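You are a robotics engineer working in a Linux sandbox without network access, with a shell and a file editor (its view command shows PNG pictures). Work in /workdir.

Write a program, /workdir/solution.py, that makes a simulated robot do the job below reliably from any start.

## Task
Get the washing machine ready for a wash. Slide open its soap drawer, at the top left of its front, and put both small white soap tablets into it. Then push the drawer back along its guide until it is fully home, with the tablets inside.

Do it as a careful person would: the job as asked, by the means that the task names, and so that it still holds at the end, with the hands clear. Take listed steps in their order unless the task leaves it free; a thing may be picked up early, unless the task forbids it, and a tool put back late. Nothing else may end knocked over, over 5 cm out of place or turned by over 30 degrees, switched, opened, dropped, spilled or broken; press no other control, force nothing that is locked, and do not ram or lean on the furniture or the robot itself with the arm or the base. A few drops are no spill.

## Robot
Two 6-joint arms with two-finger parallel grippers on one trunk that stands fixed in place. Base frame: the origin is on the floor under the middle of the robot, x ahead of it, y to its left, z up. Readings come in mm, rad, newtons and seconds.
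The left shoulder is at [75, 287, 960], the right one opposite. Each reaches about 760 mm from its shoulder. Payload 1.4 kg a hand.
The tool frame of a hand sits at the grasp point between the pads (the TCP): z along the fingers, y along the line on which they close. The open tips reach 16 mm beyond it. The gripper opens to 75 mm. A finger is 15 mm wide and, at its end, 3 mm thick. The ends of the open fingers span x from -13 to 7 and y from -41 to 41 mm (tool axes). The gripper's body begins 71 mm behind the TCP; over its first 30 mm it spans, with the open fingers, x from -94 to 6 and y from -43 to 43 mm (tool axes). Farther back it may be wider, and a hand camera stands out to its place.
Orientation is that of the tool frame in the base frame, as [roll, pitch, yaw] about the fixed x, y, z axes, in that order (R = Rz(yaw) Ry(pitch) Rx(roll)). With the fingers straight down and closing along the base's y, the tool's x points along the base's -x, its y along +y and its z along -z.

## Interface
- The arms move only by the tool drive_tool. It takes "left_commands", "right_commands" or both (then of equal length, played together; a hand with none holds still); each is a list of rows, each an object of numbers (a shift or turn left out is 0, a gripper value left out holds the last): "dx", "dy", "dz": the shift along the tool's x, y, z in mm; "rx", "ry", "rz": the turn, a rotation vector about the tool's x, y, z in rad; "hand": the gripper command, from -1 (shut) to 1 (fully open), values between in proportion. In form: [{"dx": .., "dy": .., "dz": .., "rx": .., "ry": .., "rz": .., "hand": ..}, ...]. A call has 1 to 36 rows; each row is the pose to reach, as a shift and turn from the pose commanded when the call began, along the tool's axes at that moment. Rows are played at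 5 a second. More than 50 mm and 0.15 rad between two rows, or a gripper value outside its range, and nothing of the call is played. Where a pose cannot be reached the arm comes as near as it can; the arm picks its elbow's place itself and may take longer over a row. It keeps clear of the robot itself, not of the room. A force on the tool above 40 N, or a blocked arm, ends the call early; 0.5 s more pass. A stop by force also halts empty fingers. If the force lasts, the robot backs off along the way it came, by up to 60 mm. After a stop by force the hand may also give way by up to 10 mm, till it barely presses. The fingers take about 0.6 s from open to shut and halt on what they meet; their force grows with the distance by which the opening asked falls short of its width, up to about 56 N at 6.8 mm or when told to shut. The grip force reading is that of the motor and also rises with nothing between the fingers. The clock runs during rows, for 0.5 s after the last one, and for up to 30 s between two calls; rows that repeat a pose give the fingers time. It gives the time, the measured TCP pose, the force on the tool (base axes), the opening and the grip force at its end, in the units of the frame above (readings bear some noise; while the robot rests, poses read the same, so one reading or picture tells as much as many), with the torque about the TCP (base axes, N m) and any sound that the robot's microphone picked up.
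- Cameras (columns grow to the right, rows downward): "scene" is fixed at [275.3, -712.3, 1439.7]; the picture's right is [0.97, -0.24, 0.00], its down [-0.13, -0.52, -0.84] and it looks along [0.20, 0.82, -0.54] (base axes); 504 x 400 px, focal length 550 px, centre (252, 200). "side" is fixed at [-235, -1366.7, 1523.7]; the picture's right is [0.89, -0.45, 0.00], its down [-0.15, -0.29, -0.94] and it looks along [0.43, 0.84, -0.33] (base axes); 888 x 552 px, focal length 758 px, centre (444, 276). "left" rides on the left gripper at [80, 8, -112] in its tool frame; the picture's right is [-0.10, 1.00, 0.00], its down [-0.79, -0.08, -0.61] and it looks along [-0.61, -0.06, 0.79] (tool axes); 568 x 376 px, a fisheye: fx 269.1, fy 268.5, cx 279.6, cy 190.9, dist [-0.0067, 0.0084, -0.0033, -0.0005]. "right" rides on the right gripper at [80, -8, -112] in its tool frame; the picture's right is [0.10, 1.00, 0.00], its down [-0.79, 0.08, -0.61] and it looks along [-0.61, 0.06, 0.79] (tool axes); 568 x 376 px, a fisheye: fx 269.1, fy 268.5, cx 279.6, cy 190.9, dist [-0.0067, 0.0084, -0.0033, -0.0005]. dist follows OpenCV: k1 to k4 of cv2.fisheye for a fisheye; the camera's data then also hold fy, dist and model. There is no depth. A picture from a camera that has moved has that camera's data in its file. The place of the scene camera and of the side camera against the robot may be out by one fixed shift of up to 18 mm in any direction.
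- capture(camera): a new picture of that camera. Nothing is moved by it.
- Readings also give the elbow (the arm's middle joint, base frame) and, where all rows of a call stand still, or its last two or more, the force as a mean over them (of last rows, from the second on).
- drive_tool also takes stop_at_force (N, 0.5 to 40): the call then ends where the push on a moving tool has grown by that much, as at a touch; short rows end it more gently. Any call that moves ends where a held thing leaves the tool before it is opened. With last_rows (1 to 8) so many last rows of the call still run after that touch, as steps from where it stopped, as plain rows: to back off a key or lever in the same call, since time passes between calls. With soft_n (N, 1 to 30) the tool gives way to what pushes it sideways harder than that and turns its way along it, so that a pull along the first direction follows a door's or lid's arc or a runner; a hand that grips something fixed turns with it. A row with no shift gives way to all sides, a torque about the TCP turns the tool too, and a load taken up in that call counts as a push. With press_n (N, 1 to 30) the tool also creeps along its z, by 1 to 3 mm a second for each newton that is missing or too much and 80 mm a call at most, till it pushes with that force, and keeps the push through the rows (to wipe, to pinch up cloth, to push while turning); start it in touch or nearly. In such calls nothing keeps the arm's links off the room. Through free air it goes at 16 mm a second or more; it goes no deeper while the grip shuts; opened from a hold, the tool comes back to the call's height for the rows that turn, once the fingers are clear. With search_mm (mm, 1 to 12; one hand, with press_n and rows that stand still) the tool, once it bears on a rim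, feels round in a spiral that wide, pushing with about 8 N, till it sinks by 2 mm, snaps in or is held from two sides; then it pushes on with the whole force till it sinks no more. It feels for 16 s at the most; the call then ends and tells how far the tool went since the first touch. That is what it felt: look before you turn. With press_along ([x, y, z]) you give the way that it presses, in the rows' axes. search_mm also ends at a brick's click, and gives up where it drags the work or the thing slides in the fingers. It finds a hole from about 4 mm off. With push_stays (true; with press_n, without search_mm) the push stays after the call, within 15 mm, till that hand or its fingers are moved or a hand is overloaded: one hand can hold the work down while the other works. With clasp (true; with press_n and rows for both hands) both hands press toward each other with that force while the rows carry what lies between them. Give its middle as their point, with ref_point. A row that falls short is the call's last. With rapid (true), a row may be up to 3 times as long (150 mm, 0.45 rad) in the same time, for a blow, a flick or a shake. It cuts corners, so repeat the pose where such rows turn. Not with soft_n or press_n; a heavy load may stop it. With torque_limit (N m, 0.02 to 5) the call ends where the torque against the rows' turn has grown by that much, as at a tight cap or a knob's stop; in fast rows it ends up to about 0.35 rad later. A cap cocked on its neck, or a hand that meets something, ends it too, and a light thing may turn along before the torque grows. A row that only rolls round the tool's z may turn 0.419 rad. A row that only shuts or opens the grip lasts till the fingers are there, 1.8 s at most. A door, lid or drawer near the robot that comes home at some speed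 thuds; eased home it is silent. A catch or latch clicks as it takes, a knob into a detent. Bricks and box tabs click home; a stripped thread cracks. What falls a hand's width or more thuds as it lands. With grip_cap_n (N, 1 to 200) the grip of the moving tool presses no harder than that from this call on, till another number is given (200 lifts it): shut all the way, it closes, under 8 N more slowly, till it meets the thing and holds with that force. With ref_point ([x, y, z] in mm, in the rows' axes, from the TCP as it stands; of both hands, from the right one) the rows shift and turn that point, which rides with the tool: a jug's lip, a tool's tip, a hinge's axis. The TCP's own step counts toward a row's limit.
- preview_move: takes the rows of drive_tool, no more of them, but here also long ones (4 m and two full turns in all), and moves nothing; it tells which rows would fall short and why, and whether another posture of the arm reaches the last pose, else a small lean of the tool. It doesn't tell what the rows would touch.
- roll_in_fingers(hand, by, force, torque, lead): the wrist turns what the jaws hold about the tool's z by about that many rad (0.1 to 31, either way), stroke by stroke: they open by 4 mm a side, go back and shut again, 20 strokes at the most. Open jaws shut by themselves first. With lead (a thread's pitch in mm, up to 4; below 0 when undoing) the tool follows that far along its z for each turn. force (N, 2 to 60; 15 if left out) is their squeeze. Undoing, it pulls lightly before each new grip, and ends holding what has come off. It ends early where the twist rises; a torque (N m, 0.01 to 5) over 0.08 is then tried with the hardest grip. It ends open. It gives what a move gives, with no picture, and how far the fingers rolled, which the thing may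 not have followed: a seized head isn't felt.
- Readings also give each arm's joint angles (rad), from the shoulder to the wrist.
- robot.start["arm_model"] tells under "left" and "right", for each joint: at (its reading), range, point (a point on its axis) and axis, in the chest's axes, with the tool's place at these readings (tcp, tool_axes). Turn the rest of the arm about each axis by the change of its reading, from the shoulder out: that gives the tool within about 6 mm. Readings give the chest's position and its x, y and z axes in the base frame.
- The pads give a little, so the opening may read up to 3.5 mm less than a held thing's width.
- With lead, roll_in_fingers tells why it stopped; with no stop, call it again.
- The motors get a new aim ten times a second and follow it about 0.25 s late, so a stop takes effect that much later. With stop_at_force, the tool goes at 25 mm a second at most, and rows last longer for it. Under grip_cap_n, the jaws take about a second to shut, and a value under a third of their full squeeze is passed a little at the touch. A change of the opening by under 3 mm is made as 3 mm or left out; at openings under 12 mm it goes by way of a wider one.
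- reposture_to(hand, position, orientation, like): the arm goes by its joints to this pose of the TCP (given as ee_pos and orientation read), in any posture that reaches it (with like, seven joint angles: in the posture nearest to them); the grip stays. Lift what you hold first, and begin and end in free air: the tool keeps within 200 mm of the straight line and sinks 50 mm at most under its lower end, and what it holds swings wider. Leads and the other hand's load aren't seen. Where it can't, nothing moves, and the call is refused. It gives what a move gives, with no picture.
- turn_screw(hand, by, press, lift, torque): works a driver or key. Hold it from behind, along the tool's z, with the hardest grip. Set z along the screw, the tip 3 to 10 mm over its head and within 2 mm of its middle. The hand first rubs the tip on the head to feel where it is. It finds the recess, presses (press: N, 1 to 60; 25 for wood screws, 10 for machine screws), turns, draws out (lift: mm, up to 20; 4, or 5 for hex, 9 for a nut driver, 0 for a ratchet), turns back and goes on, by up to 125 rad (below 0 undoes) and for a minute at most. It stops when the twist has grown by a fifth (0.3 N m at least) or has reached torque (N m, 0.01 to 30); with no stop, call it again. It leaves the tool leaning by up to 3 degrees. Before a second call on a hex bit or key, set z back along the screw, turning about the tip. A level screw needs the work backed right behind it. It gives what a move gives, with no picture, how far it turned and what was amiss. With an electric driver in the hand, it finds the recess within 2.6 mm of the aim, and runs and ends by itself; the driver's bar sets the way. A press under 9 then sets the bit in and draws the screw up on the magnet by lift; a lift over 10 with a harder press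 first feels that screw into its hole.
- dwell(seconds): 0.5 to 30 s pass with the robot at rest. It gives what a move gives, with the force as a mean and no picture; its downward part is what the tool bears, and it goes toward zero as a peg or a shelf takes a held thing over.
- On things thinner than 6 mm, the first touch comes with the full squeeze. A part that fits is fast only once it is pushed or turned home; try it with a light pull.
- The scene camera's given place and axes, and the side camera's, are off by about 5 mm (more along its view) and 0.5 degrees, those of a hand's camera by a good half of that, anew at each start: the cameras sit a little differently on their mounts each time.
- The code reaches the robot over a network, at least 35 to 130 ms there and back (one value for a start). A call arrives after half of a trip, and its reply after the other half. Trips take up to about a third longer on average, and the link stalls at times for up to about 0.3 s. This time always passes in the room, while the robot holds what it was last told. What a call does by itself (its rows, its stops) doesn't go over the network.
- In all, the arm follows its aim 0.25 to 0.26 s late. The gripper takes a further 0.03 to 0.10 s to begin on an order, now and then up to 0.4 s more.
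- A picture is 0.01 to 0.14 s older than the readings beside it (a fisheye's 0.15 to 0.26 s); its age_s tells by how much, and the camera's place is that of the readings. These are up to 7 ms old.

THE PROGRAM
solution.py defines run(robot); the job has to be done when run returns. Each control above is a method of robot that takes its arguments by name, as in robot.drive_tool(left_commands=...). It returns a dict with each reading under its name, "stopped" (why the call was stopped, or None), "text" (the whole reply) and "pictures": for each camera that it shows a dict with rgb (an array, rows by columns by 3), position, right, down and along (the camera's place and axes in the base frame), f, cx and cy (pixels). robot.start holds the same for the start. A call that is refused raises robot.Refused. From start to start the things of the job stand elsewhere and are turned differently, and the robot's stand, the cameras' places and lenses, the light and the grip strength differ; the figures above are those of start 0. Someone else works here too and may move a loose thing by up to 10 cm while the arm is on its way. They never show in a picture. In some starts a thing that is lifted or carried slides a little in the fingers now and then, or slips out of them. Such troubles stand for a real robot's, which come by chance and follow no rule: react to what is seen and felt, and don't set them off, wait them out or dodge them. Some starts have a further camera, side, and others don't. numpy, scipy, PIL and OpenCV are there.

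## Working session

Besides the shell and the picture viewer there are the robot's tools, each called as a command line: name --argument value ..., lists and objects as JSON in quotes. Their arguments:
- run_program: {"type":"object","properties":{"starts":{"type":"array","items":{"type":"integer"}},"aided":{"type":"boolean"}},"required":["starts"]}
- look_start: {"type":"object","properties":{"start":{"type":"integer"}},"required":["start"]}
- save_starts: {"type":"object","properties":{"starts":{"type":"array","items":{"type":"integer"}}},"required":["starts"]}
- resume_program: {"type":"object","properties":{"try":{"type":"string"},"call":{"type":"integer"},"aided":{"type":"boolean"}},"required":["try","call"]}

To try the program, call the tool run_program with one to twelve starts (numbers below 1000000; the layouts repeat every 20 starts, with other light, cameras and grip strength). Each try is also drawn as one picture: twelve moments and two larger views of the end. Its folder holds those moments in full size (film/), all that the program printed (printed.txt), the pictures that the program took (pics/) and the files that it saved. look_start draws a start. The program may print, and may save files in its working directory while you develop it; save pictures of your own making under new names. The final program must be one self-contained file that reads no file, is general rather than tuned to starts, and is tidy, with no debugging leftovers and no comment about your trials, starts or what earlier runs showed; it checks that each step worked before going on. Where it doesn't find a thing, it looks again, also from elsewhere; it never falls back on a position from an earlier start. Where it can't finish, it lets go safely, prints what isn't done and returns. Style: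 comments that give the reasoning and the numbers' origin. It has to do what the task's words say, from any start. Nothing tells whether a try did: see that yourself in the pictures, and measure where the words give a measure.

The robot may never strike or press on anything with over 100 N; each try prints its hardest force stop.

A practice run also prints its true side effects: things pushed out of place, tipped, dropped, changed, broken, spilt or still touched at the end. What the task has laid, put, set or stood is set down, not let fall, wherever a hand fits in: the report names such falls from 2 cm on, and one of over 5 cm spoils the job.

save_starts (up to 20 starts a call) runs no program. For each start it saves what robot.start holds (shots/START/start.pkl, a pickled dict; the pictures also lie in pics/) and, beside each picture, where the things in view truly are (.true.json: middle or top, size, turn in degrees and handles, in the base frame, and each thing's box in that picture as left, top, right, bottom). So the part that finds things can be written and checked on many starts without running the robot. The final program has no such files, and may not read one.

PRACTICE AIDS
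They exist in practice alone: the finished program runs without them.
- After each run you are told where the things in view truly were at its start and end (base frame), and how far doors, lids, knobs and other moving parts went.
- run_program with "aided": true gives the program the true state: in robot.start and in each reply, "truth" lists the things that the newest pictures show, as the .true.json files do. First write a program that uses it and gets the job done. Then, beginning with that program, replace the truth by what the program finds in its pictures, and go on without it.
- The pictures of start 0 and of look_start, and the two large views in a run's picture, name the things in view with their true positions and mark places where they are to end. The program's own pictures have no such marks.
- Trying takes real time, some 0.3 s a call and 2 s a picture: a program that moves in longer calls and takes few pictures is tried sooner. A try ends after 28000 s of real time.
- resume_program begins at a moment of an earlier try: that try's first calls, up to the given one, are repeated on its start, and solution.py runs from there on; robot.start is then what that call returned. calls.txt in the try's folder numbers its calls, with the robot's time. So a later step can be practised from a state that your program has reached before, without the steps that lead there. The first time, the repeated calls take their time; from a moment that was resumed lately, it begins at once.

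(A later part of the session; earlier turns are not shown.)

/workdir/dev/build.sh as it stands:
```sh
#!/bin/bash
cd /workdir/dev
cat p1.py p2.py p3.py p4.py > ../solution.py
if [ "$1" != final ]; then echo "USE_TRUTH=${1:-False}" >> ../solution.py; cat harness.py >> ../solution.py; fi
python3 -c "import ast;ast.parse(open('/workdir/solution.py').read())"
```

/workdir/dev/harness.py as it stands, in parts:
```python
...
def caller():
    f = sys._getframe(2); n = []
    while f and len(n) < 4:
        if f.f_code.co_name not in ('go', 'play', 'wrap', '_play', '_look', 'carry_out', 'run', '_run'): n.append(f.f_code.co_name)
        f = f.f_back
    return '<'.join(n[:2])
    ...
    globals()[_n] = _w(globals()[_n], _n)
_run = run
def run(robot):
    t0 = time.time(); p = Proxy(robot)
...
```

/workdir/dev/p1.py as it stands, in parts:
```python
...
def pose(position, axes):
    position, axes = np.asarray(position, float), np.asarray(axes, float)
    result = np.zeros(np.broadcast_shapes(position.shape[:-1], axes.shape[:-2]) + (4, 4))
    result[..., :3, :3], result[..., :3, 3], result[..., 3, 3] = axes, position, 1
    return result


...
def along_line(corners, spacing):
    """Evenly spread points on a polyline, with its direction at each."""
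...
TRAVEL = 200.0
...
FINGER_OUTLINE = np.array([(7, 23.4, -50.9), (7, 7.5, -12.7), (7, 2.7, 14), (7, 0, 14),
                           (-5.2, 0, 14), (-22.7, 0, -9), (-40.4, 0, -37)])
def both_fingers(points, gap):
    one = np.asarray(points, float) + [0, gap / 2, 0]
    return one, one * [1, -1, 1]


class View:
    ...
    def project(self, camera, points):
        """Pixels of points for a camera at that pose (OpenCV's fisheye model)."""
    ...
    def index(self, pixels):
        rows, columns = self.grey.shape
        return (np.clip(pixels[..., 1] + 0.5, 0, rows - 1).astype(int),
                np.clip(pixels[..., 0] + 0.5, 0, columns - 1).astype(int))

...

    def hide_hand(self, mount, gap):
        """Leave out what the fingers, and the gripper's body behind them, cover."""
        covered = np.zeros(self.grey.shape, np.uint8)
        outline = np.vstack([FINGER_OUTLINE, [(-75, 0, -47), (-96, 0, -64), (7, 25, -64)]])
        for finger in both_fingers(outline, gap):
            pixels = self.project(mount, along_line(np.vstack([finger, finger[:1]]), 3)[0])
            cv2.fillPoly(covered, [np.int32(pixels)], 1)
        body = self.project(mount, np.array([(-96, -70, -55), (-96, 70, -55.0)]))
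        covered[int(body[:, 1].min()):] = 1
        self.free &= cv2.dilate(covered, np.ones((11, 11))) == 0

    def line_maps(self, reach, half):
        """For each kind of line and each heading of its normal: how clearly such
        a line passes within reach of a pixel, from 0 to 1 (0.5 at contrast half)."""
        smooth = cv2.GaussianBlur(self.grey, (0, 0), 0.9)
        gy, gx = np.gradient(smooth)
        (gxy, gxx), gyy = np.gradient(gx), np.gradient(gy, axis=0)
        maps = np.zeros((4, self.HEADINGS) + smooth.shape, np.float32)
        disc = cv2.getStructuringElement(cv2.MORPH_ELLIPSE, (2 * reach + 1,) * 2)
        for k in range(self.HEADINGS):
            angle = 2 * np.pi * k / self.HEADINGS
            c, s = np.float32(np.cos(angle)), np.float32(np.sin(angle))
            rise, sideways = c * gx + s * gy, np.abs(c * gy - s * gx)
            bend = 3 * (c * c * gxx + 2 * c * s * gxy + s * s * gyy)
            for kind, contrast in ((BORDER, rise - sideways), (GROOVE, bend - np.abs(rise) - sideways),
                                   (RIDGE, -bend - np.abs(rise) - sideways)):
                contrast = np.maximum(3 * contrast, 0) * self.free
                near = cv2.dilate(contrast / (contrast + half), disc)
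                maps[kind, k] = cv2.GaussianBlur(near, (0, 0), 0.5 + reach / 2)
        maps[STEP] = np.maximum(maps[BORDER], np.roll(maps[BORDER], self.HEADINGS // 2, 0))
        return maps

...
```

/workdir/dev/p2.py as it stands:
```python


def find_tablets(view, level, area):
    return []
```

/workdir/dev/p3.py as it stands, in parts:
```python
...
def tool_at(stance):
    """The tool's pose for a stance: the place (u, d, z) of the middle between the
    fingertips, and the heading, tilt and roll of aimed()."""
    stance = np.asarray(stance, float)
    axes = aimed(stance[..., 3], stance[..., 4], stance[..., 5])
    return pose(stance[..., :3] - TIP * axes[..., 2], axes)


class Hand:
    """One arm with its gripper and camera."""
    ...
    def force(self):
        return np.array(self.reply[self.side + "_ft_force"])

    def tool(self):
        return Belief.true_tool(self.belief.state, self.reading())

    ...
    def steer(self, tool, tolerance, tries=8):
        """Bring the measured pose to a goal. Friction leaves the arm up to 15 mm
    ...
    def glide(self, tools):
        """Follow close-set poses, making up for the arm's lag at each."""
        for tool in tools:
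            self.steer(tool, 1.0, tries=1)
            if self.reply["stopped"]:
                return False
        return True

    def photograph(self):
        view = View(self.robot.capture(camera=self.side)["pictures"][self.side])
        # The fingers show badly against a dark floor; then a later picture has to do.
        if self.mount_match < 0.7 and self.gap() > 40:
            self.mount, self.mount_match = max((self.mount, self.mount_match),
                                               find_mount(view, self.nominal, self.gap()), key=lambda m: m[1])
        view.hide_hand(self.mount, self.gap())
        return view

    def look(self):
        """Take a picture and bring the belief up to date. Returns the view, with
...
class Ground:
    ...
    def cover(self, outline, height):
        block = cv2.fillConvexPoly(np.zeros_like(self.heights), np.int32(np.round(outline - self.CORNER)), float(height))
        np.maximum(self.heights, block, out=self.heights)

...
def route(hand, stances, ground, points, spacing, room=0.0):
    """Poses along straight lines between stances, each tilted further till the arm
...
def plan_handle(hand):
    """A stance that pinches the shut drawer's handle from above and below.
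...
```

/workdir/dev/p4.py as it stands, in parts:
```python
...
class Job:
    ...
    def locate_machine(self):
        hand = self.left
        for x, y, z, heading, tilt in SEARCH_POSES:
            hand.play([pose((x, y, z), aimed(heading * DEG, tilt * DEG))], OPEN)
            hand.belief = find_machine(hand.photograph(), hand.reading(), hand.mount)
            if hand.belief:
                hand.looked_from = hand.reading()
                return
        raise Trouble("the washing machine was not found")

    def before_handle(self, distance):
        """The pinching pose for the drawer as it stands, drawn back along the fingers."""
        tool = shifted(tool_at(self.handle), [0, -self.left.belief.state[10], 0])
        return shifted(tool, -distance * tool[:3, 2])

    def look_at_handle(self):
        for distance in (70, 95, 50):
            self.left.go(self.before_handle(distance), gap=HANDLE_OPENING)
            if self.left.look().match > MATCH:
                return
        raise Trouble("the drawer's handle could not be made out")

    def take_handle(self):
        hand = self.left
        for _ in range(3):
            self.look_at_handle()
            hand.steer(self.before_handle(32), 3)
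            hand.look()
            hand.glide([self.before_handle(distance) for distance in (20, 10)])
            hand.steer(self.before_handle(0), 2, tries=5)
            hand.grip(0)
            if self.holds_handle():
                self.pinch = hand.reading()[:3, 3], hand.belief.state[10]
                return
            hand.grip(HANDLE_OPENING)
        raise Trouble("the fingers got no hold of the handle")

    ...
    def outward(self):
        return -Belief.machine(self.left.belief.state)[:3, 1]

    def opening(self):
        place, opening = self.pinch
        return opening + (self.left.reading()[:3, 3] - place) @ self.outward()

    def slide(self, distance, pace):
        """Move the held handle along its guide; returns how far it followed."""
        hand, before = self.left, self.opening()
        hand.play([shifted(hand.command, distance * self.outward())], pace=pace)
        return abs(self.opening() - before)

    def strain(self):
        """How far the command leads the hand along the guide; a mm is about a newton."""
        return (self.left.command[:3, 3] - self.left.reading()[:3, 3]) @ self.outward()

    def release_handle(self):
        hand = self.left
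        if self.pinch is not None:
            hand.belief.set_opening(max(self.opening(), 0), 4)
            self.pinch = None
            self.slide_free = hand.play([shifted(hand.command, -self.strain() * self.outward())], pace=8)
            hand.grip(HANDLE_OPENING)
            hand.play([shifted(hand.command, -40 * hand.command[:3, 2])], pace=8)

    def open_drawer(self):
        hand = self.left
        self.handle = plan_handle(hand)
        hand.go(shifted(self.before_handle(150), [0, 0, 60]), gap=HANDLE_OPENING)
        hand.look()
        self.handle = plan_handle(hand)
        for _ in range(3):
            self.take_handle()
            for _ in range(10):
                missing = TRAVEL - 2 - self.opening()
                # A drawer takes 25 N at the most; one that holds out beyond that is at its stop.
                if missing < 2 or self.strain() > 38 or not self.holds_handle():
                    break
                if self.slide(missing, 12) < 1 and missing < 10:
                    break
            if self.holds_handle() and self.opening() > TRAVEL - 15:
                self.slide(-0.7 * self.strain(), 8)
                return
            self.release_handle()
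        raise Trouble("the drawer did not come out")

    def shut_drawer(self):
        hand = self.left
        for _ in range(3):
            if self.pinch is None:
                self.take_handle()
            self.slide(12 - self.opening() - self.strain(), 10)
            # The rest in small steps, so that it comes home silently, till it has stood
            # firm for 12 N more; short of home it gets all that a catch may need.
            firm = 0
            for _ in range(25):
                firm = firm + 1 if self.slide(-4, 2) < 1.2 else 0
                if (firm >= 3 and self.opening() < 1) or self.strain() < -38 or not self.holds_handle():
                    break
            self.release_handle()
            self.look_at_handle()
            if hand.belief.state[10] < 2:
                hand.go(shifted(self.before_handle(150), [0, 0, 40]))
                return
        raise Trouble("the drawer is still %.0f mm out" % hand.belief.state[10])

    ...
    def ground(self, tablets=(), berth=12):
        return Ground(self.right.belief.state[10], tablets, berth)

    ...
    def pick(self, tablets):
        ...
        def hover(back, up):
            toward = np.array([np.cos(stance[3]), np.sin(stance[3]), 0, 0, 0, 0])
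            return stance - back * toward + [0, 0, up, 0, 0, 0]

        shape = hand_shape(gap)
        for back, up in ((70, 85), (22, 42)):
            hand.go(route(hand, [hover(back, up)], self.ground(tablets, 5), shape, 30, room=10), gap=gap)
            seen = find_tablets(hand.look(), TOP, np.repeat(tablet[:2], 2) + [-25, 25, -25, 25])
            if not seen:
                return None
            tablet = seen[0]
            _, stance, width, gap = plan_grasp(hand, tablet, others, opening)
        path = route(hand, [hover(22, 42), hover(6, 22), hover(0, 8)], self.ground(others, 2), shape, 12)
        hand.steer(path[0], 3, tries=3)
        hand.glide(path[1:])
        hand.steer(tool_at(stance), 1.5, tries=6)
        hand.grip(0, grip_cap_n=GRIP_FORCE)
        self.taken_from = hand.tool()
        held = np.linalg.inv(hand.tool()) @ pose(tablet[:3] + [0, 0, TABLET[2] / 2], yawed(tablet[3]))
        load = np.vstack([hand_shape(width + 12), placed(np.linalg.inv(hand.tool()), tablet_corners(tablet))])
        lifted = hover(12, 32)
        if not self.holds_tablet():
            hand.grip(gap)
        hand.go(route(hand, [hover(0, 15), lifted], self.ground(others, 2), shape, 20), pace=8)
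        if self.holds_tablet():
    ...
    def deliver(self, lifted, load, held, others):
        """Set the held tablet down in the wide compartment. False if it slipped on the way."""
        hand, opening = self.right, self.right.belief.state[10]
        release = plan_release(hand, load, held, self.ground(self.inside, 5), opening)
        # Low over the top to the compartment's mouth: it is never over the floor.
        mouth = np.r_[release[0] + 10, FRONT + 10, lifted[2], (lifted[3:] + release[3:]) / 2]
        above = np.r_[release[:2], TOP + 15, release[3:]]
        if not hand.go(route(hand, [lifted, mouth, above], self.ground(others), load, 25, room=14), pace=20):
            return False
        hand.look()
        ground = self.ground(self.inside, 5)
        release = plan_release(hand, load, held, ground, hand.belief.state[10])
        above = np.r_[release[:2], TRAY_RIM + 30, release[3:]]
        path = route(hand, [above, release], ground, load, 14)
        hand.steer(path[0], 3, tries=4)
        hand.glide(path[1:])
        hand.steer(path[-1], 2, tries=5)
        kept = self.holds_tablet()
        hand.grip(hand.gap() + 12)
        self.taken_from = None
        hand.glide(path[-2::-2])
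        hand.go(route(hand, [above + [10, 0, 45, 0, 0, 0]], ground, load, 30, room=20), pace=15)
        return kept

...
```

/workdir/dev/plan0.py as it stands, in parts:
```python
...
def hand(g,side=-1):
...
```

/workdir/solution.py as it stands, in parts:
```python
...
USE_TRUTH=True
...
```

View /workdir/pics/v.png

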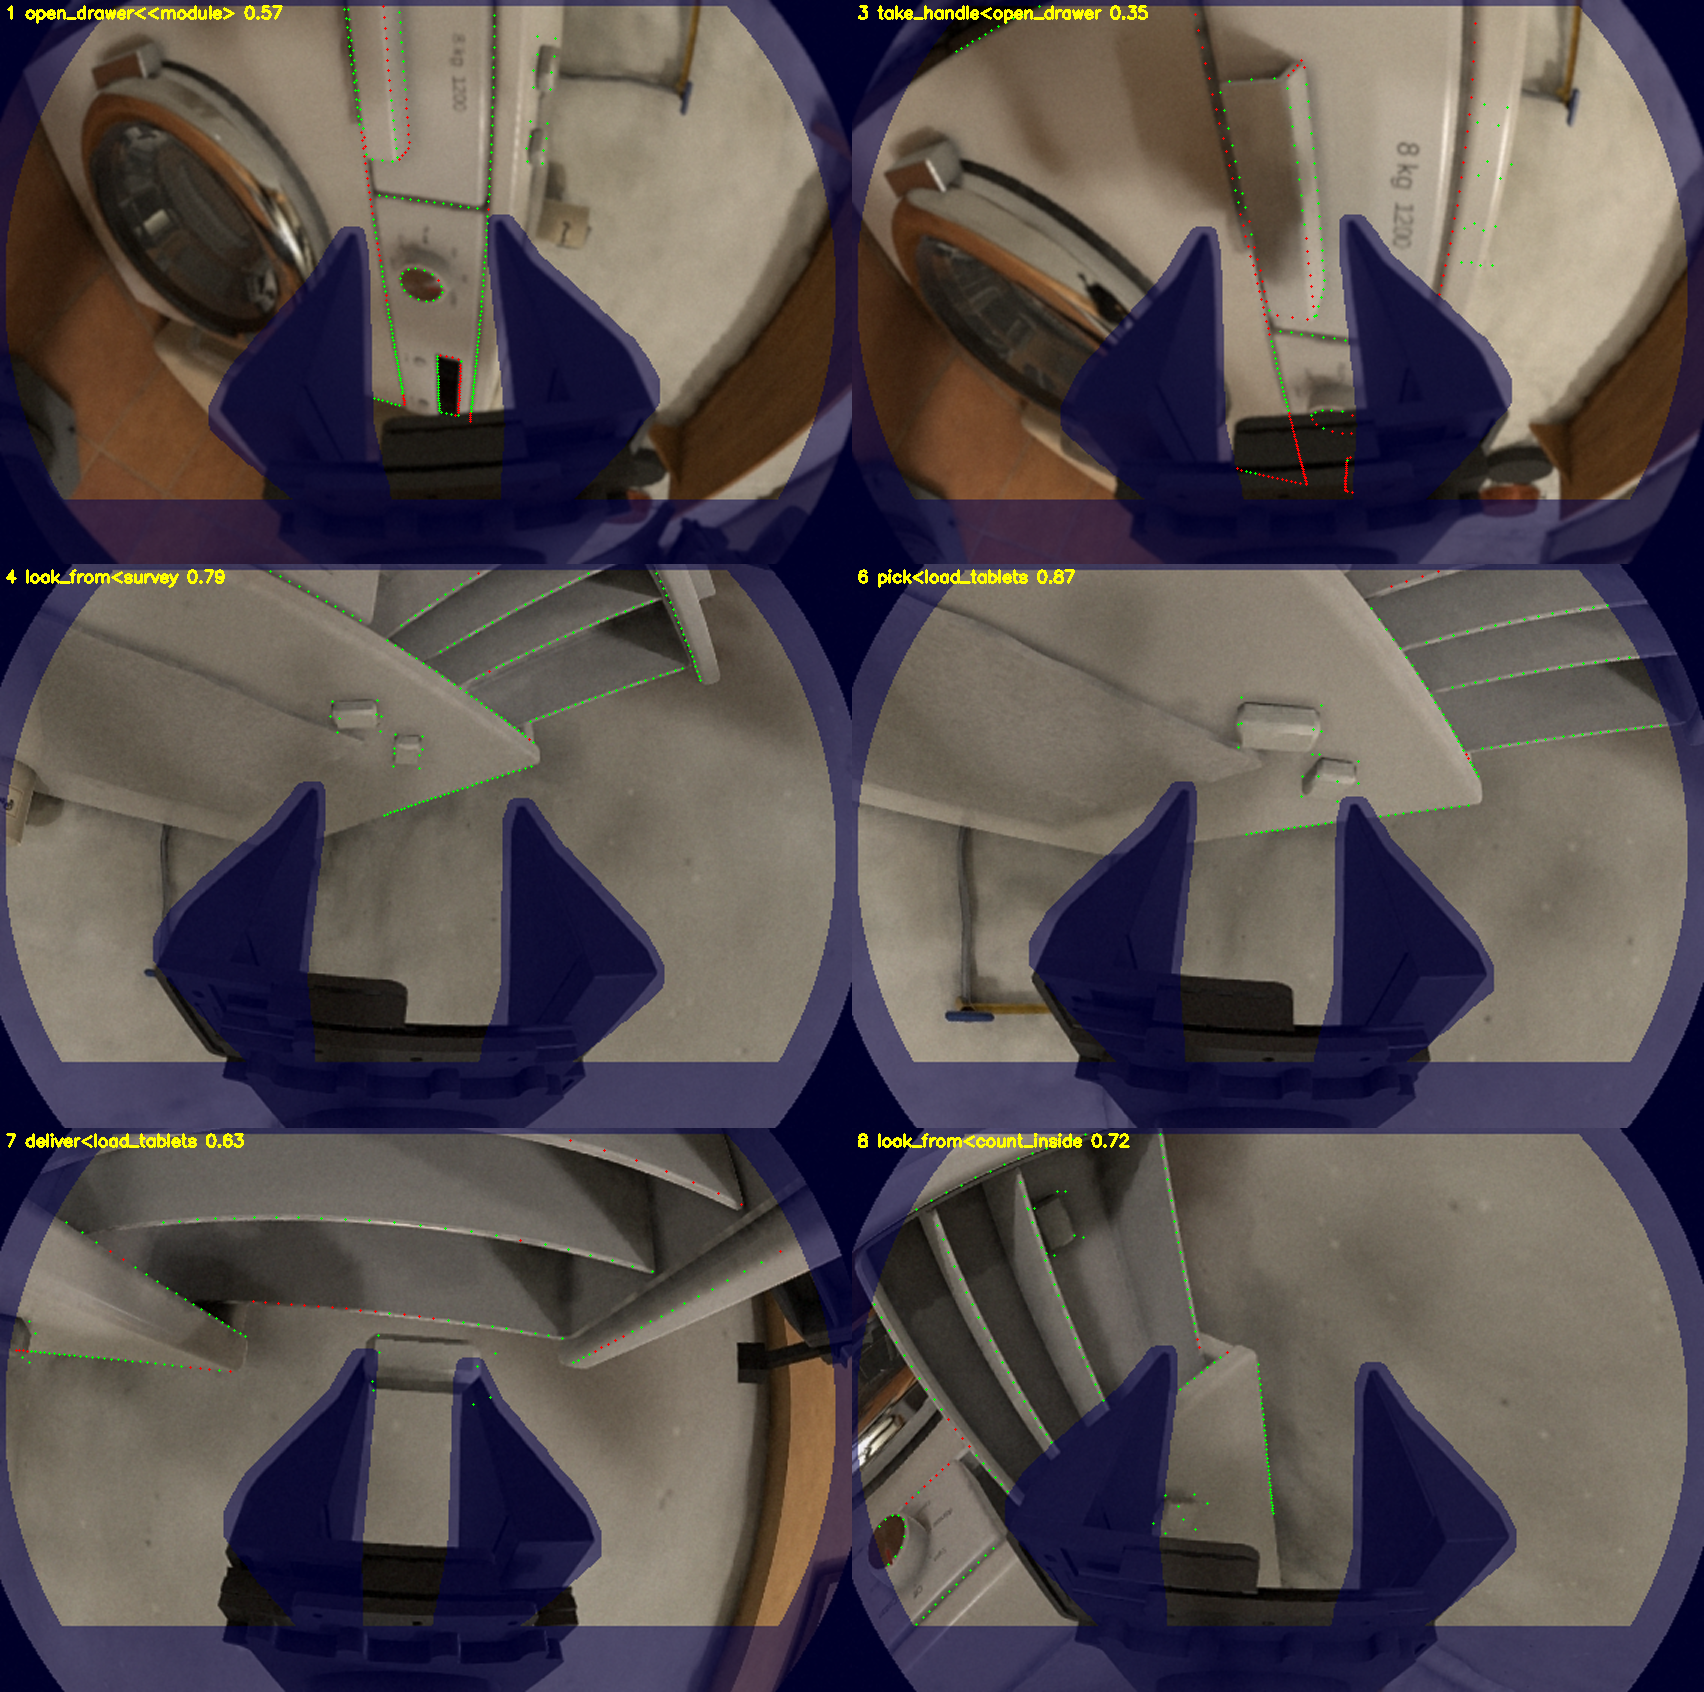

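```bash
cd /workdir/dev; python3 - <<'E'
s=open('p1.py').read()
old=s[s.index("    def hide_hand"):s.index("    def line_maps")]
new='''    def hide_hand(self, mount, gap):
        """Leave out what the fingers, and the gripper's body behind them, cover."""
        covered = np.zeros(self.grey.shape, np.uint8)
        outline = np.vstack([FINGER_OUTLINE, [(-75, 0, -47), (-96, 0, -64), (7, 25, -64)]])
        for finger in both_fingers(outline, gap):
            pixels = self.project(mount, along_line(np.vstack([finger, finger[:1]]), 3)[0])
            cv2.fillPoly(covered, [np.int32(pixels)], 1)
        (left, top), (right, _) = np.int32(self.project(mount, np.array([(7, -62, -59), (7, 62, -59.0)])))
        covered[top:, left:right] = 1
        self.free &= cv2.dilate(covered, np.ones((11, 11))) == 0

'''
s=s.replace(old,new); open('p1.py','w').write(s)

s=open('p3.py').read()
s=s.replace('''    def photograph(self):''','''    def touch_down(self, tool):
        """Sink onto the surface that a pose lies on. The arm is soft (a third of a
        newton per mm, downward), so a touch shows as a hand that stays behind."""
        for _ in range(7):
            before = self.tool()[2, 3]
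            self.steer(pose(np.r_[tool[:2, 3], before - 5], tool[:3, :3]), 0, tries=1)
            height = self.tool()[2, 3]
            if before - height < 1.5 and height < tool[2, 3] + 12 or height < tool[2, 3] - 12:
                return

    def photograph(self):''')
open('p3.py','w').write(s)

s=open('p4.py').read()
s=s.replace('''        path = route(hand, [hover(22, 42), hover(6, 22), hover(0, 8)], self.ground(others, 2), shape, 12)
        hand.steer(path[0], 3, tries=3)
        hand.glide(path[1:])
        hand.steer(tool_at(stance), 1.5, tries=6)
''','''        hand.glide(route(hand, [hover(22, 42), hover(4, 22), hover(0, 12)], self.ground(others, 2), shape, 16))
        hand.touch_down(tool_at(stance))
''')
s=s.replace('''        hand.steer(path[0], 3, tries=4)
        hand.glide(path[1:])
        hand.steer(path[-1], 2, tries=5)
''','''        hand.glide(path)
        hand.steer(path[-1], 3.5, tries=2)
''')
old=s[s.index("            self.slide(12 - self.opening()"):s.index("            self.release_handle()\n            self.look_at_handle()")]
new='''            self.slide(7 - self.opening() - self.strain(), 10)
            # The rest in small steps, so that it comes home silently. Stretched out, the
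            # arm gives only a mm for 5 N. A catch may need 25 N, and clicks as it takes.
            clicked = False
            for _ in range(25):
                stands = self.slide(-2, 1) < 0.8
                clicked |= "click" in hand.reply["text"]
                push = hand.force() @ self.outward()
                if stands and push > (18 if clicked else 32) or hand.reply["stopped"]:
                    break
'''
s=s.replace(old,new)
s=s.replace('''            self.look_at_handle()
            hand.steer(self.before_handle(32), 3)
''','''            self.look_at_handle()
            self.handle = plan_handle(hand)
            hand.steer(self.before_handle(32), 3, tries=3)
''')
s=s.replace('''        hand.look()
        self.handle = plan_handle(hand)
        for _ in range(3):''','''        hand.look()
        for _ in range(3):''')
s=s.replace("missing = TRAVEL - 2 - self.opening()","missing = TRAVEL - self.opening()")
s=s.replace("self.slide_free = hand.play","hand.play")
open('p4.py','w').write(s)

s=open('harness.py').read()
s=s.replace("_run = run\n",'''_grip0 = Hand.grip
def _grip(self, gap, **k):
    if EXTRA and self.side == 'right':
        b = copy.deepcopy(self.belief); lf = self.looked_from; self.look(); self.belief = b; self.looked_from = lf
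    return _grip0(self, gap, **k)
Hand.grip = _grip
EXTRA = USE_TRUTH
_run = run
''').replace("'_play', '_look',","'_play', '_look', '_grip', '<module>',")
open('harness.py','w').write(s)
E
./build.sh True
```

```text
(no output)
```

run_program --starts '[2,11,7,1,0,12]' --aided true

```text
start 2: the program ran to its end; ended at 142 s after 84 calls; force stops 1, the hardest at 47 N; side effects: none; picture: runs/009_start2/film.png
truly, at the start (base frame, mm): washing machine soap drawer middle [773.0, -156.0, 770.0], slid to 0.0 (shut 0.0, open 200.0); dishwasher tablet middle [735.0, -135.0, 857.0], turned 10.0 degrees; dishwasher tablet middle [663.0, -207.0, 857.0], turned 119.0 degrees; washing machine power button middle [477.0, -335.0, 760.0], slid to -0.0 (shut 0.0, open 2.0); bread board middle [381.0, 424.0, 1165.0], turned -45.0 degrees; washing machine program dial middle [580.0, -219.0, 776.0], turned to -0.0 degrees (shut 0.0, open 315.0); washing machine start button middle [402.0, -409.0, 760.0], slid to -0.0 (shut 0.0, open 2.0)
truly, at the end (base frame, mm): washing machine soap drawer middle [773.0, -156.0, 770.0], slid to 0.0 (shut 0.0, open 200.0); dishwasher tablet middle [801.0, -125.0, 762.0], turned 41.0 degrees; dishwasher tablet middle [804.0, -121.0, 748.0], turned 137.0 degrees; washing machine program dial middle [580.0, -219.0, 776.0], turned to -0.0 degrees (shut 0.0, open 315.0); washing machine power button middle [477.0, -335.0, 760.0], slid to -0.0 (shut 0.0, open 2.0); washing machine start button middle [402.0, -409.0, 760.0], slid to -0.0 (shut 0.0, open 2.0); face cloth middle [758.0, -403.0, 853.0], its own corners [[536.0, -401.0, 853.0], [749.0, -616.0, 853.0], [969.0, -407.0, 853.0], [757.0, -192.0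, 853.0]], 100% lying open; washing machine door middle [581.0, -230.0, 442.0], turned to 0.0 degrees (shut 0.0, open 130.0)
truly, parts that move: washing machine soap drawer slides from 0 (shut) to 200 (open) mm: 0 at the start, 0 to 199.8 on the way, 0 at the end; washing machine power button slides from 0 (shut) to 2 (open) mm: -0 at the start, -0 to -0 on the way, -0 at the end; washing machine program dial turns from 0 (shut) to 315 (open) degrees: -0 at the start, -0 to -0 on the way, -0 at the end; washing machine start button slides from 0 (shut) to 2 (open) mm: -0 at the start, -0 to -0 on the way, -0 at the end; washing machine door turns from 0 (shut) to 130 (open) degrees: 0 at the start, 0 to 0 on the way, 0 at the end
Done: both tablets are in the drawer, and it is home.
calls 84 looks 19 real 458s low matches ['9:0.19', '16:0.26']

start 11: the program ran to its end; ended at 144 s after 84 calls; force stops 0; side effects: none; picture: runs/009_start11/film.png
truly, at the start (base frame, mm): washing machine soap drawer middle [737.0, -121.0, 770.0], slid to 0.0 (shut 0.0, open 200.0); dishwasher tablet middle [742.0, -103.0, 857.0], turned -125.0 degrees; dishwasher tablet middle [682.0, -146.0, 857.0], turned 107.0 degrees; washing machine start button middle [367.0, -374.0, 760.0], slid to -0.0 (shut 0.0, open 2.0); washing machine power button middle [441.0, -300.0, 760.0], slid to -0.0 (shut 0.0, open 2.0); bread board middle [346.0, 459.0, 1165.0], turned -45.0 degrees
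truly, at the end (base frame, mm): washing machine soap drawer middle [737.0, -121.0, 770.0], slid to 0.0 (shut 0.0, open 200.0); dishwasher tablet middle [753.0, -114.0, 753.0], turned -45.0 degrees; dishwasher tablet middle [769.0, -84.0, 748.0], turned 133.0 degrees; washing machine program dial middle [545.0, -184.0, 776.0], turned to -0.0 degrees (shut 0.0, open 315.0); washing machine power button middle [441.0, -300.0, 760.0], slid to -0.0 (shut 0.0, open 2.0); washing machine start button middle [367.0, -374.0, 760.0], slid to -0.0 (shut 0.0, open 2.0); face cloth middle [723.0, -368.0, 853.0], its own corners [[501.0, -365.0, 853.0], [713.0, -581.0, 853.0], [933.0, -372.0, 853.0], [721.0, -157.0, 853.0]], 100% lying open
truly, parts that move: washing machine soap drawer slides from 0 (shut) to 200 (open) mm: 0 at the start, 0 to 196.3 on the way, 0 at the end; washing machine start button slides from 0 (shut) to 2 (open) mm: -0 at the start, -0 to -0 on the way, -0 at the end; washing machine power button slides from 0 (shut) to 2 (open) mm: -0 at the start, -0 to -0 on the way, -0 at the end; washing machine program dial turns from 0 (shut) to 315 (open) degrees: -0 at the start, -0 to -0 on the way, -0 at the end; washing machine door turns from 0 (shut) to 130 (open) degrees: 0 at the start, 0 to 0 on the way, 0 at the end
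Done: both tablets are in the drawer, and it is home.
calls 84 looks 19 real 484s low matches ['9:0.21', '12:0.00', '14:0.39', '16:0.42']

start 7: the program ran to its end; ended at 156 s after 94 calls; force stops 1, the hardest at 40 N; side effects: none; picture: runs/009_start7/film.png
truly, at the start (base frame, mm): washing machine soap drawer middle [737.0, -192.0, 770.0], slid to 0.0 (shut 0.0, open 200.0); dishwasher tablet middle [740.0, -172.0, 857.0], turned -124.0 degrees; dishwasher tablet middle [661.0, -251.0, 857.0], turned -140.0 degrees; bread board middle [346.0, 389.0, 1165.0], turned -45.0 degrees; washing machine power button middle [441.0, -370.0, 760.0], slid to -0.0 (shut 0.0, open 2.0); washing machine program dial middle [545.0, -255.0, 776.0], turned to -0.0 degrees (shut 0.0, open 315.0); washing machine start button middle [367.0, -444.0, 760.0], slid to -0.0 (shut 0.0, open 2.0)
truly, at the end (base frame, mm): washing machine soap drawer middle [737.0, -192.0, 770.0], slid to 0.0 (shut 0.0, open 200.0); dishwasher tablet middle [750.0, -169.0, 762.0], turned -41.0 degrees; dishwasher tablet middle [755.0, -155.0, 748.0], turned -137.0 degrees; washing machine program dial middle [545.0, -255.0, 776.0], turned to -0.0 degrees (shut 0.0, open 315.0); washing machine power button middle [441.0, -370.0, 760.0], slid to -0.0 (shut 0.0, open 2.0); washing machine start button middle [367.0, -444.0, 760.0], slid to -0.0 (shut 0.0, open 2.0); face cloth middle [723.0, -438.0, 853.0], its own corners [[501.0, -436.0, 853.0], [713.0, -652.0, 853.0], [934.0, -442.0, 853.0], [721.0, -227.0, 853.0]], 100% lying open
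truly, parts that move: washing machine soap drawer slides from 0 (shut) to 200 (open) mm: 0 at the start, 0 to 200 on the way, 0 at the end; washing machine power button slides from 0 (shut) to 2 (open) mm: -0 at the start, -0 to -0 on the way, -0 at the end; washing machine program dial turns from 0 (shut) to 315 (open) degrees: -0 at the start, -0 to -0 on the way, -0 at the end; washing machine start button slides from 0 (shut) to 2 (open) mm: -0 at the start, -0 to -0 on the way, -0 at the end; washing machine door turns from 0 (shut) to 130 (open) degrees: 0 at the start, 0 to 0 on the way, 0 at the end
Done: both tablets are in the drawer, and it is home.
calls 94 looks 19 real 529s low matches ['9:0.44', '12:0.00', '14:0.00', '16:0.44']

start 1: the program ran to its end; ended at 148 s after 88 calls; force stops 0; side effects: none; picture: runs/009_start1/film.png
truly, at the start (base frame, mm): washing machine soap drawer middle [702.0, -156.0, 770.0], slid to 0.0 (shut 0.0, open 200.0); dishwasher tablet middle [687.0, -109.0, 857.0], turned 113.0 degrees; dishwasher tablet middle [613.0, -191.0, 857.0], turned -126.0 degrees; washing machine power button middle [406.0, -335.0, 760.0], slid to -0.0 (shut 0.0, open 2.0); washing machine program dial middle [510.0, -219.0, 776.0], turned to -0.0 degrees (shut 0.0, open 315.0); washing machine start button middle [332.0, -409.0, 760.0], slid to -0.0 (shut 0.0, open 2.0); bread board middle [311.0, 424.0, 1165.0], turned -45.0 degrees
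truly, at the end (base frame, mm): washing machine soap drawer middle [702.0, -156.0, 770.0], slid to 0.0 (shut 0.0, open 200.0); dishwasher tablet middle [746.0, -151.0, 748.0], turned 125.0 degrees; dishwasher tablet middle [722.0, -122.0, 748.0], turned -136.0 degrees; washing machine program dial middle [510.0, -219.0, 776.0], turned to -0.0 degrees (shut 0.0, open 315.0); washing machine power button middle [406.0, -335.0, 760.0], slid to -0.0 (shut 0.0, open 2.0); washing machine start button middle [332.0, -409.0, 760.0], slid to -0.0 (shut 0.0, open 2.0); face cloth middle [687.0, -403.0, 853.0], its own corners [[466.0, -401.0, 853.0], [678.0, -616.0, 853.0], [898.0, -407.0, 853.0], [686.0, -192.0, 853.0]], 100% lying open
truly, parts that move: washing machine soap drawer slides from 0 (shut) to 200 (open) mm: 0 at the start, 0 to 198.5 on the way, 0 at the end; washing machine power button slides from 0 (shut) to 2 (open) mm: -0 at the start, -0 to -0 on the way, -0 at the end; washing machine program dial turns from 0 (shut) to 315 (open) degrees: -0 at the start, -0 to -0 on the way, -0 at the end; washing machine start button slides from 0 (shut) to 2 (open) mm: -0 at the start, -0 to -0 on the way, -0 at the end; washing machine door turns from 0 (shut) to 130 (open) degrees: 0 at the start, 0 to 0 on the way, 0 at the end
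Done: both tablets are in the drawer, and it is home.
calls 88 looks 19 real 464s low matches []

start 0: the program ran to its end; ended at 146 s after 95 calls; force stops 0; side effects: none; picture: runs/009_start0/film.png
truly, at the start (base frame, mm): washing machine soap drawer middle [667.0, -121.0, 770.0], slid to 0.0 (shut 0.0, open 200.0); dishwasher tablet middle [638.0, -90.0, 857.0], turned -112.0 degrees; dishwasher tablet middle [559.0, -177.0, 857.0], turned -159.0 degrees; washing machine power button middle [370.0, -299.0, 760.0], slid to -0.0 (shut 0.0, open 2.0); washing machine program dial middle [474.0, -184.0, 776.0], turned to -0.0 degrees (shut 0.0, open 315.0); washing machine start button middle [296.0, -374.0, 760.0], slid to -0.0 (shut 0.0, open 2.0); bread board middle [275.0, 460.0, 1165.0], turned -45.0 degrees; face cloth middle [652.0, -368.0, 853.0], its own corners [[430.0, -365.0, 853.0], [642.0, -581.0, 853.0], [863.0, -372.0, 853.0], [651.0, -156.0, 853.0]], 100% lying open
truly, at the end (base frame, mm): washing machine soap drawer middle [526.0, 19.0, 770.0], slid to 198.5 (shut 0.0, open 200.0); dishwasher tablet middle [606.0, -9.0, 748.0], turned -121.0 degrees; washing machine soap drawer inside top [573.0, 34.0, 741.0], turned -135.0 degrees; dishwasher tablet middle [547.0, 53.0, 748.0], turned -133.0 degrees; washing machine program dial middle [474.0, -184.0, 776.0], turned to -0.0 degrees (shut 0.0, open 315.0); washing machine power button middle [370.0, -299.0, 760.0], slid to -0.0 (shut 0.0, open 2.0); face cloth middle [652.0, -368.0, 853.0], its own corners [[430.0, -365.0, 853.0], [642.0, -581.0, 853.0], [863.0, -372.0, 853.0], [651.0, -156.0, 853.0]], 100% lying open
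truly, parts that move: washing machine soap drawer slides from 0 (shut) to 200 (open) mm: 0 at the start, 0 to 198.8 on the way, 198.5 at the end; washing machine power button slides from 0 (shut) to 2 (open) mm: -0 at the start, -0 to -0 on the way, -0 at the end; washing machine program dial turns from 0 (shut) to 315 (open) degrees: -0 at the start, -0 to -0 on the way, -0 at the end; washing machine start button slides from 0 (shut) to 2 (open) mm: -0 at the start, -0 to -0 on the way, -0 at the end; washing machine door turns from 0 (shut) to 130 (open) degrees: 0 at the start, 0 to 0 on the way, 0 at the end
Stopped, because only 1 of the tablets got into the drawer. Not done: put both tablets in, push the drawer home.
calls 95 looks 22 real 496s low matches ['13:0.39']

start 12: the program ran to its end; ended at 83 s after 62 calls; force stops 0; side effects: none; picture: runs/009_start12/film.png
truly, at the start (base frame, mm): washing machine soap drawer middle [631.0, -156.0, 770.0], slid to 0.0 (shut 0.0, open 200.0); dishwasher tablet middle [629.0, -130.0, 857.0], turned 151.0 degrees; dishwasher tablet middle [582.0, -180.0, 857.0], turned -40.0 degrees; washing machine program dial middle [439.0, -219.0, 776.0], turned to -0.0 degrees (shut 0.0, open 315.0); washing machine power button middle [335.0, -335.0, 760.0], slid to -0.0 (shut 0.0, open 2.0); washing machine start button middle [261.0, -409.0, 760.0], slid to -0.0 (shut 0.0, open 2.0); bread board middle [240.0, 424.0, 1165.0], turned -45.0 degrees; face cloth middle [617.0, -403.0, 853.0], its own corners [[395.0, -401.0, 853.0], [607.0, -616.0, 853.0], [828.0, -407.0, 853.0], [615.0, -192.0, 853.0]], 100% lying open
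truly, at the end (base frame, mm): washing machine soap drawer middle [567.0, -92.0, 770.0], slid to 90.8 (shut 0.0, open 200.0); dishwasher tablet middle [629.0, -130.0, 857.0], turned 151.0 degrees; washing machine soap drawer inside top [614.0, -77.0, 741.0], turned -135.0 degrees; dishwasher tablet middle [582.0, -180.0, 857.0], turned -40.0 degrees; washing machine program dial middle [439.0, -219.0, 776.0], turned to -0.0 degrees (shut 0.0, open 315.0); washing machine power button middle [335.0, -335.0, 760.0], slid to -0.0 (shut 0.0, open 2.0); washing machine start button middle [261.0, -409.0, 760.0], slid to -0.0 (shut 0.0, open 2.0); washing machine door middle [439.0, -230.0, 442.0], turned to 0.0 degrees (shut 0.0, open 130.0); face cloth middle [617.0, -403.0, 853.0], its own corners [[395.0, -401.0, 853.0], [607.0, -616.0, 853.0], [828.0, -407.0, 853.0], [615.0, -192.0, 853.0]], 100% lying open
truly, parts that move: washing machine soap drawer slides from 0 (shut) to 200 (open) mm: 0 at the start, 0 to 162.5 on the way, 90.8 at the end; washing machine program dial turns from 0 (shut) to 315 (open) degrees: -0 at the start, -0 to -0 on the way, -0 at the end; washing machine power button slides from 0 (shut) to 2 (open) mm: -0 at the start, -0 to -0 on the way, -0 at the end; washing machine start button slides from 0 (shut) to 2 (open) mm: -0 at the start, -0 to -0 on the way, -0 at the end; washing machine door turns from 0 (shut) to 130 (open) degrees: 0 at the start, 0 to 0 on the way, 0 at the end
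Stopped, because the fingers got no hold of the handle. Not done: open the drawer, put both tablets in, push the drawer home.
calls 62 looks 10 real 181s low matches ['4:0.42', '5:0.37', '7:0.38', '9:0.41']
```

```bash
cd /workdir; tr() { sed 's/  */ /g; s/\[ /[/g' $1 | cut -c1-190; }; tr runs/009_start12/trace.txt | head -48; echo; tr runs/009_start0/trace.txt | grep -n "STOP\|grip<\|deliver<load" | head -20; grep -h STOP runs/009_start2/trace.txt runs/009_start7/trace.txt | cut -c1-200
```

```text
1 3s l locate_machine<_run_code tip [378.6 63. 946.5] lag [0. 0.1 -2.1] F [4.5 -4.3 2.1] gap 75.0 0.1 slk 209 93 
 plan_handle [45. 8.8 753.5 110. 67.7 90. ] 
3 8s l open_drawer<_run_code tip [92.2 -122.6 870.6] lag [-0.5 1.1 0.3] F [-1.3 3.8 3. ] gap 49.9 0.1 slk 233 74 
4 LOOK 1 l open_drawer<_run_code match 0.62 jump [4.4 -7.3 3.6] [-2. 0.3 -1.3] state [559.8 -75.1 -0.7 -136.1 0.8 -0.2 -8.9 -1.9 -0.3 -2. 0.2] true s [0.0]
5 10s l look_at_handle<take_handle tip [68.4 -53. 784.5] lag [-1.4 -0.4 4.4] F [-2.1 2.5 2.8] gap 49.9 0.1 slk 155 67 
6 LOOK 2 l look_at_handle<take_handle match 0.62 jump [3.4 -2.9 1.8] [0.6 0.2 0.7] state [560.6 -73.6 -0.9 -135.7 -0.3 -0.1 -12.7 -1.3 0.3 -1.5 0.2] true s [0.0]
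 plan_handle [45. 9.4 753.5 110. 69.3 90. ] 
7 12s l steer<take_handle tip [55.4 -19.3 764.6] lag [-1.7 -0.2 4.5] F [-3.1 4.2 3. ] gap 49.9 0.0 slk 118 64 
8 LOOK 3 l take_handle<open_drawer match 0.63 jump [0.4 1.3 -0.2] [0.9 -0.2 0.2] state [561. -72.9 -1. -135.5 -0.6 0.1 -11.4 -0.4 0.3 -1.4 0.7] true s [0.0]
9 14s l steer<glide tip [52.3 -7.8 761.9] lag [-1.6 -1.5 5.8] F [-3.3 3.2 2.6] gap 49.9 0.0 slk 108 64 
10 15s l steer<glide tip [47.8 0.4 758.8] lag [-1. -1.6 7.5] F [-2.6 3.6 2.9] gap 49.9 0.1 slk 100 63 
11 16s l steer<take_handle tip [45.3 9. 753.2] lag [-1. -2. 7.3] F [-3.7 3. 3.1] gap 49.9 0.0 slk 90 62 
12 18s l grip<take_handle tip [45.4 9.5 753.4] lag [-0.7 -2.4 7.5] F [-2.6 3.8 2.9] gap 29.4 52.9 slk 90 62 
13 22s l slide<open_drawer tip [47.5 -155.6 751.3] lag [21.8 -28.2 5.3] F [1.4 -4.6 0.5] gap 28.8 52.9 slk 273 4 
14 23s l slide<open_drawer tip [47.5 -155.5 751.3] lag [45.8 -52.6 5.3] F [2.5 -5.6 -0.5] gap 28.8 53.0 slk 301 -11 
15 25s l release_handle<open_drawer tip [47.2 -96.3 752.4] lag [38.7 -45. 6.5] F [-3.7 3.3 0.5] gap 28.8 53.3 slk 242 18 
16 28s l grip<release_handle tip [43.8 -97.6 748.9] lag [40.2 -41.7 3. ] F [-2.2 0.8 1. ] gap 49.9 0.1 slk 242 18 
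17 29s l release_handle<open_drawer tip [54.4 -132.6 753.5] lag [41.6 -40.4 -7.2] F [0.5 -2.1 -3.7] gap 49.9 0.0 slk 278 10 
18 30s l look_at_handle<take_handle tip [60.8 -149. 767.2] lag [52.9 -44.5 -11. ] F [3.2 -1.6 -4.4] gap 49.9 0.1 slk 307 4 
19 LOOK 4 l look_at_handle<take_handle match 0.42 jump [-1.9 -0.8 -3.4] [-2.6 0.3 -1.2] state [562. -71.5 -1.2 -135. 1.5 -3.2 -9.8 -2.9 1.1 -2.7 170.2] true s [105.7]
 plan_handle [45. 10.3 753.5 110. 71.2 90. ] 
20 32s l steer<take_handle tip [55.1 -143. 764.7] lag [48.9 -45.8 -2.4] F [-1. 0.5 3.2] gap 49.9 0.0 slk 299 1 
21 33s l steer<take_handle tip [53. -143.4 760.8] lag [49.4 -45.2 -3.7] F [-1.1 -0.2 2.1] gap 49.9 0.0 slk 298 1 
22 34s l steer<take_handle tip [53.3 -143.5 760.9] lag [49.3 -45.2 -4.1] F [-0.3 0.6 1.6] gap 49.9 0.1 slk 298 3 
23 LOOK 5 l take_handle<open_drawer match 0.37 jump [0.7 0.9 1.1] [0.4 -0.2 -0.1] state [562.3 -71.5 -1.3 -135. 0.7 -1.8 -9.4 -2.6 0.9 -2.8 170.5] true s [105.7]
24 35s l steer<glide tip [49.9 -131.6 761.7] lag [50.1 -46.5 0.3] F [-2. 1.7 1.9] gap 49.9 0.1 slk 288 4 
25 36s l steer<glide tip [47.7 -122.1 758.1] lag [49.7 -47.8 1.3] F [-2.9 1.2 3.3] gap 49.9 0.0 slk 279 8 
26 38s l steer<take_handle tip [43.1 -113.5 754. ] lag [50.2 -46.9 0.6] F [-2.7 1.9 2.5] gap 49.9 0.1 slk 270 10 
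27 38s l steer<take_handle tip [43.1 -113.8 752.4] lag [50.2 -46.5 -1.1] F [-1.2 1.1 1.6] gap 49.9 0.0 slk 270 10 
28 39s l steer<take_handle tip [43.5 -114.1 751.5] lag [49.8 -46.5 -2.4] F [-0.9 0.5 2.2] gap 49.9 0.0 slk 270 9 
29 40s l steer<take_handle tip [43.5 -114.1 751.4] lag [49.7 -46.6 -2.9] F [-1. 0. 2.1] gap 49.9 0.0 slk 270 8 
30 41s l steer<take_handle tip [43.2 -113.9 751.5] lag [50.1 -46.5 -2.8] F [-0.9 0.4 1.5] gap 49.9 0.1 slk 270 7 
31 44s l grip<take_handle tip [42.9 -111.4 756.8] lag [52. -48. 2.3] F [-1.1 0.4 2.8] gap 0.0 37.2 slk 270 7 
32 46s l grip<take_handle tip [42.7 -112.8 753.8] lag [51.2 -46.9 -0.6] F [-0.7 0.6 1.7] gap 49.6 0.0 slk 270 7 
33 47s l look_at_handle<take_handle tip [59.4 -148.6 762.9] lag [58.1 -46.5 -13.2] F [2.8 -0.5 -5.3] gap 49.6 0.1 slk 311 3 
34 LOOK 6 l look_at_handle<take_handle match 0.45 jump [-1.3 -0.9 -0.9] [0.6 0. -0.4] state [562.4 -71.6 -1.3 -135. 2.1 -2.9 -9.2 -2. 0.9 -3.3 170.9] true s [102.8]
 plan_handle [45. 9.9 753.5 110. 70.3 90. ] 
35 49s l steer<take_handle tip [52.9 -136.8 764.3] lag [55.7 -48.8 -3.8] F [-1.2 0.8 2.1] gap 49.6 0.1 slk 299 2 
36 50s l steer<take_handle tip [52.4 -137.7 760.8] lag [55.1 -48.9 -4.8] F [-1.2 0.8 2.8] gap 49.6 0.0 slk 298 5 
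37 50s l steer<take_handle tip [52.3 -137.6 760.9] lag [55.1 -49. -5. ] F [-1.5 1.7 1.2] gap 49.6 0.1 slk 298 5 
38 LOOK 7 l take_handle<open_drawer match 0.38 jump [-0.3 0.5 -0.6] [-0.2 -0.4 0.3] state [562.4 -71.5 -1.3 -135. 2.2 -3.3 -8.5 -2.2 0.6 -3. 170.7] true s [102.8]
39 52s l steer<glide tip [48.1 -127.1 759.3] lag [55.1 -48.5 -2.6] F [-1.7 1.8 2.3] gap 49.6 0.1 slk 288 9 
40 53s l steer<glide tip [45.4 -117.4 756.7] lag [55.4 -49.4 -1.1] F [-2.2 1.6 2.2] gap 49.6 0.0 slk 279 12 
41 54s l steer<take_handle tip [41.6 -109.4 751.4] lag [55.2 -48.5 -2.7] F [-1.6 2.3 4.3] gap 49.6 0.0 slk 270 14 
42 55s l steer<take_handle tip [41.2 -109.6 750.4] lag [55.4 -48. -4.2] F [-1.3 1.6 1.2] gap 49.6 0.1 slk 270 14 
43 56s l steer<take_handle tip [41.8 -108.6 750.5] lag [55.8 -49. -4.4] F [-2. 1.6 2. ] gap 49.6 0.0 slk 270 13 
44 57s l steer<take_handle tip [41.7 -108.4 750.7] lag [55.9 -49.1 -4.2] F [-0.8 0.8 3.6] gap 49.6 0.0 slk 270 12 
45 58s l steer<take_handle tip [41.9 -109.4 749.5] lag [55.2 -48.6 -5.3] F [-1.6 1.5 3.1] gap 49.6 0.0 slk 270 12 

14:13 20s l grip<take_handle tip [17. 10.7 752.6] lag [2. 0.9 7.1] F [-4.1 2.8 2.7] gap 28.9 56.0 slk 110 31 
40:32 47s r grip<pick tip [115.2 70.6 852.4] lag [3. -0.5 12.7] F [-3.6 -0.6 2.2] gap 23.8 16.6 slk 89 105 
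43:34 53s r deliver<load_tablets tip [30.4 48.8 891.4] lag [0. 0. 0.] F [-0.3 0.2 0.1] gap 0.0 0.1 slk 11 61 STOP stopped in row 9 (right hand): the held thing left the tool; the commanded pose
65:49 73s r grip<pick tip [57.4 51.8 858.1] lag [3.9 0.6 13.6] F [-4.6 -1.6 2.3] gap 23.8 14.3 slk 49 93 
68:51 80s r deliver<load_tablets tip [-40.5 -105.9 857.8] lag [-0.7 -0.8 -7.1] F [12.5 9.1 2.3] gap 23.8 14.2 slk 4 64 
69:52 LOOK 12 r deliver<load_tablets match 0.63 jump [6.3 -2.3 -9.5] [-0.4 -0.9 -0.1] state [595.7 -43.6 3.5 -133.9 10.7 -2.3 -0.4 -1.2 1.7 3.5 202.6] true s [198.5]
78:60 LOOK 13 r deliver<load_tablets match 0.39 jump [-0.6 -0.5 1.9] [0.5 -0.8 0.3] state [595.6 -43.7 3.5 -134. 9.2 -1.9 -1.8 -0.6 1. 3.8 202.6] true s [198.5]
79:61 92s r grip<deliver tip [-43.2 -104.3 756.3] lag [-0.4 -0.4 2.5] F [-5.7 -5.6 0.7] gap 35.5 0.0 slk 3 78 
83:65 99s r deliver<load_tablets tip [-33.1 -105.3 878. ] lag [-0.8 0.4 -10.8] F [2.9 3.4 -0.5] gap 35.5 0.1 slk 2 58 
109:84 128s r grip<pick tip [-6.3 62.3 855.7] lag [4.1 2.4 15.1] F [-8.8 -2.4 0.7] gap 23.8 15.5 slk 5 69 
112:86 134s r deliver<load_tablets tip [-43.2 -40.5 874.8] lag [0. 0. 0.] F [-1. -1.7 0.6] gap 0.0 0.0 slk 3 68 STOP stopped in row 10 (right hand): the held thing left the tool; the commanded p
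123:94 144s l grip<release_handle tip [19.6 -189.2 750.1] lag [-0. -0.6 4.3] F [-1.4 2.5 -0.2] gap 49.9 0.0 slk 285 12 
78 134s l slide<shut_drawer tip [ 14.2  14.9 754.3] lag [0. 0. 0.] F [-5.9  3.1  1.5] gap 26.5 59.0 slk 6 45 STOP stopped in row 2 (left hand): the force on the tool passed its limit at 47 N (the read
88 148s l slide<shut_drawer tip [ 12.5  16.5 754. ] lag [0. 0. 0.] F [-4.5  2.   2.7] gap 26.8 51.9 slk 9 52 STOP stopped in row 3 (left hand): the force on the tool passed its limit at 40 N (the read
```

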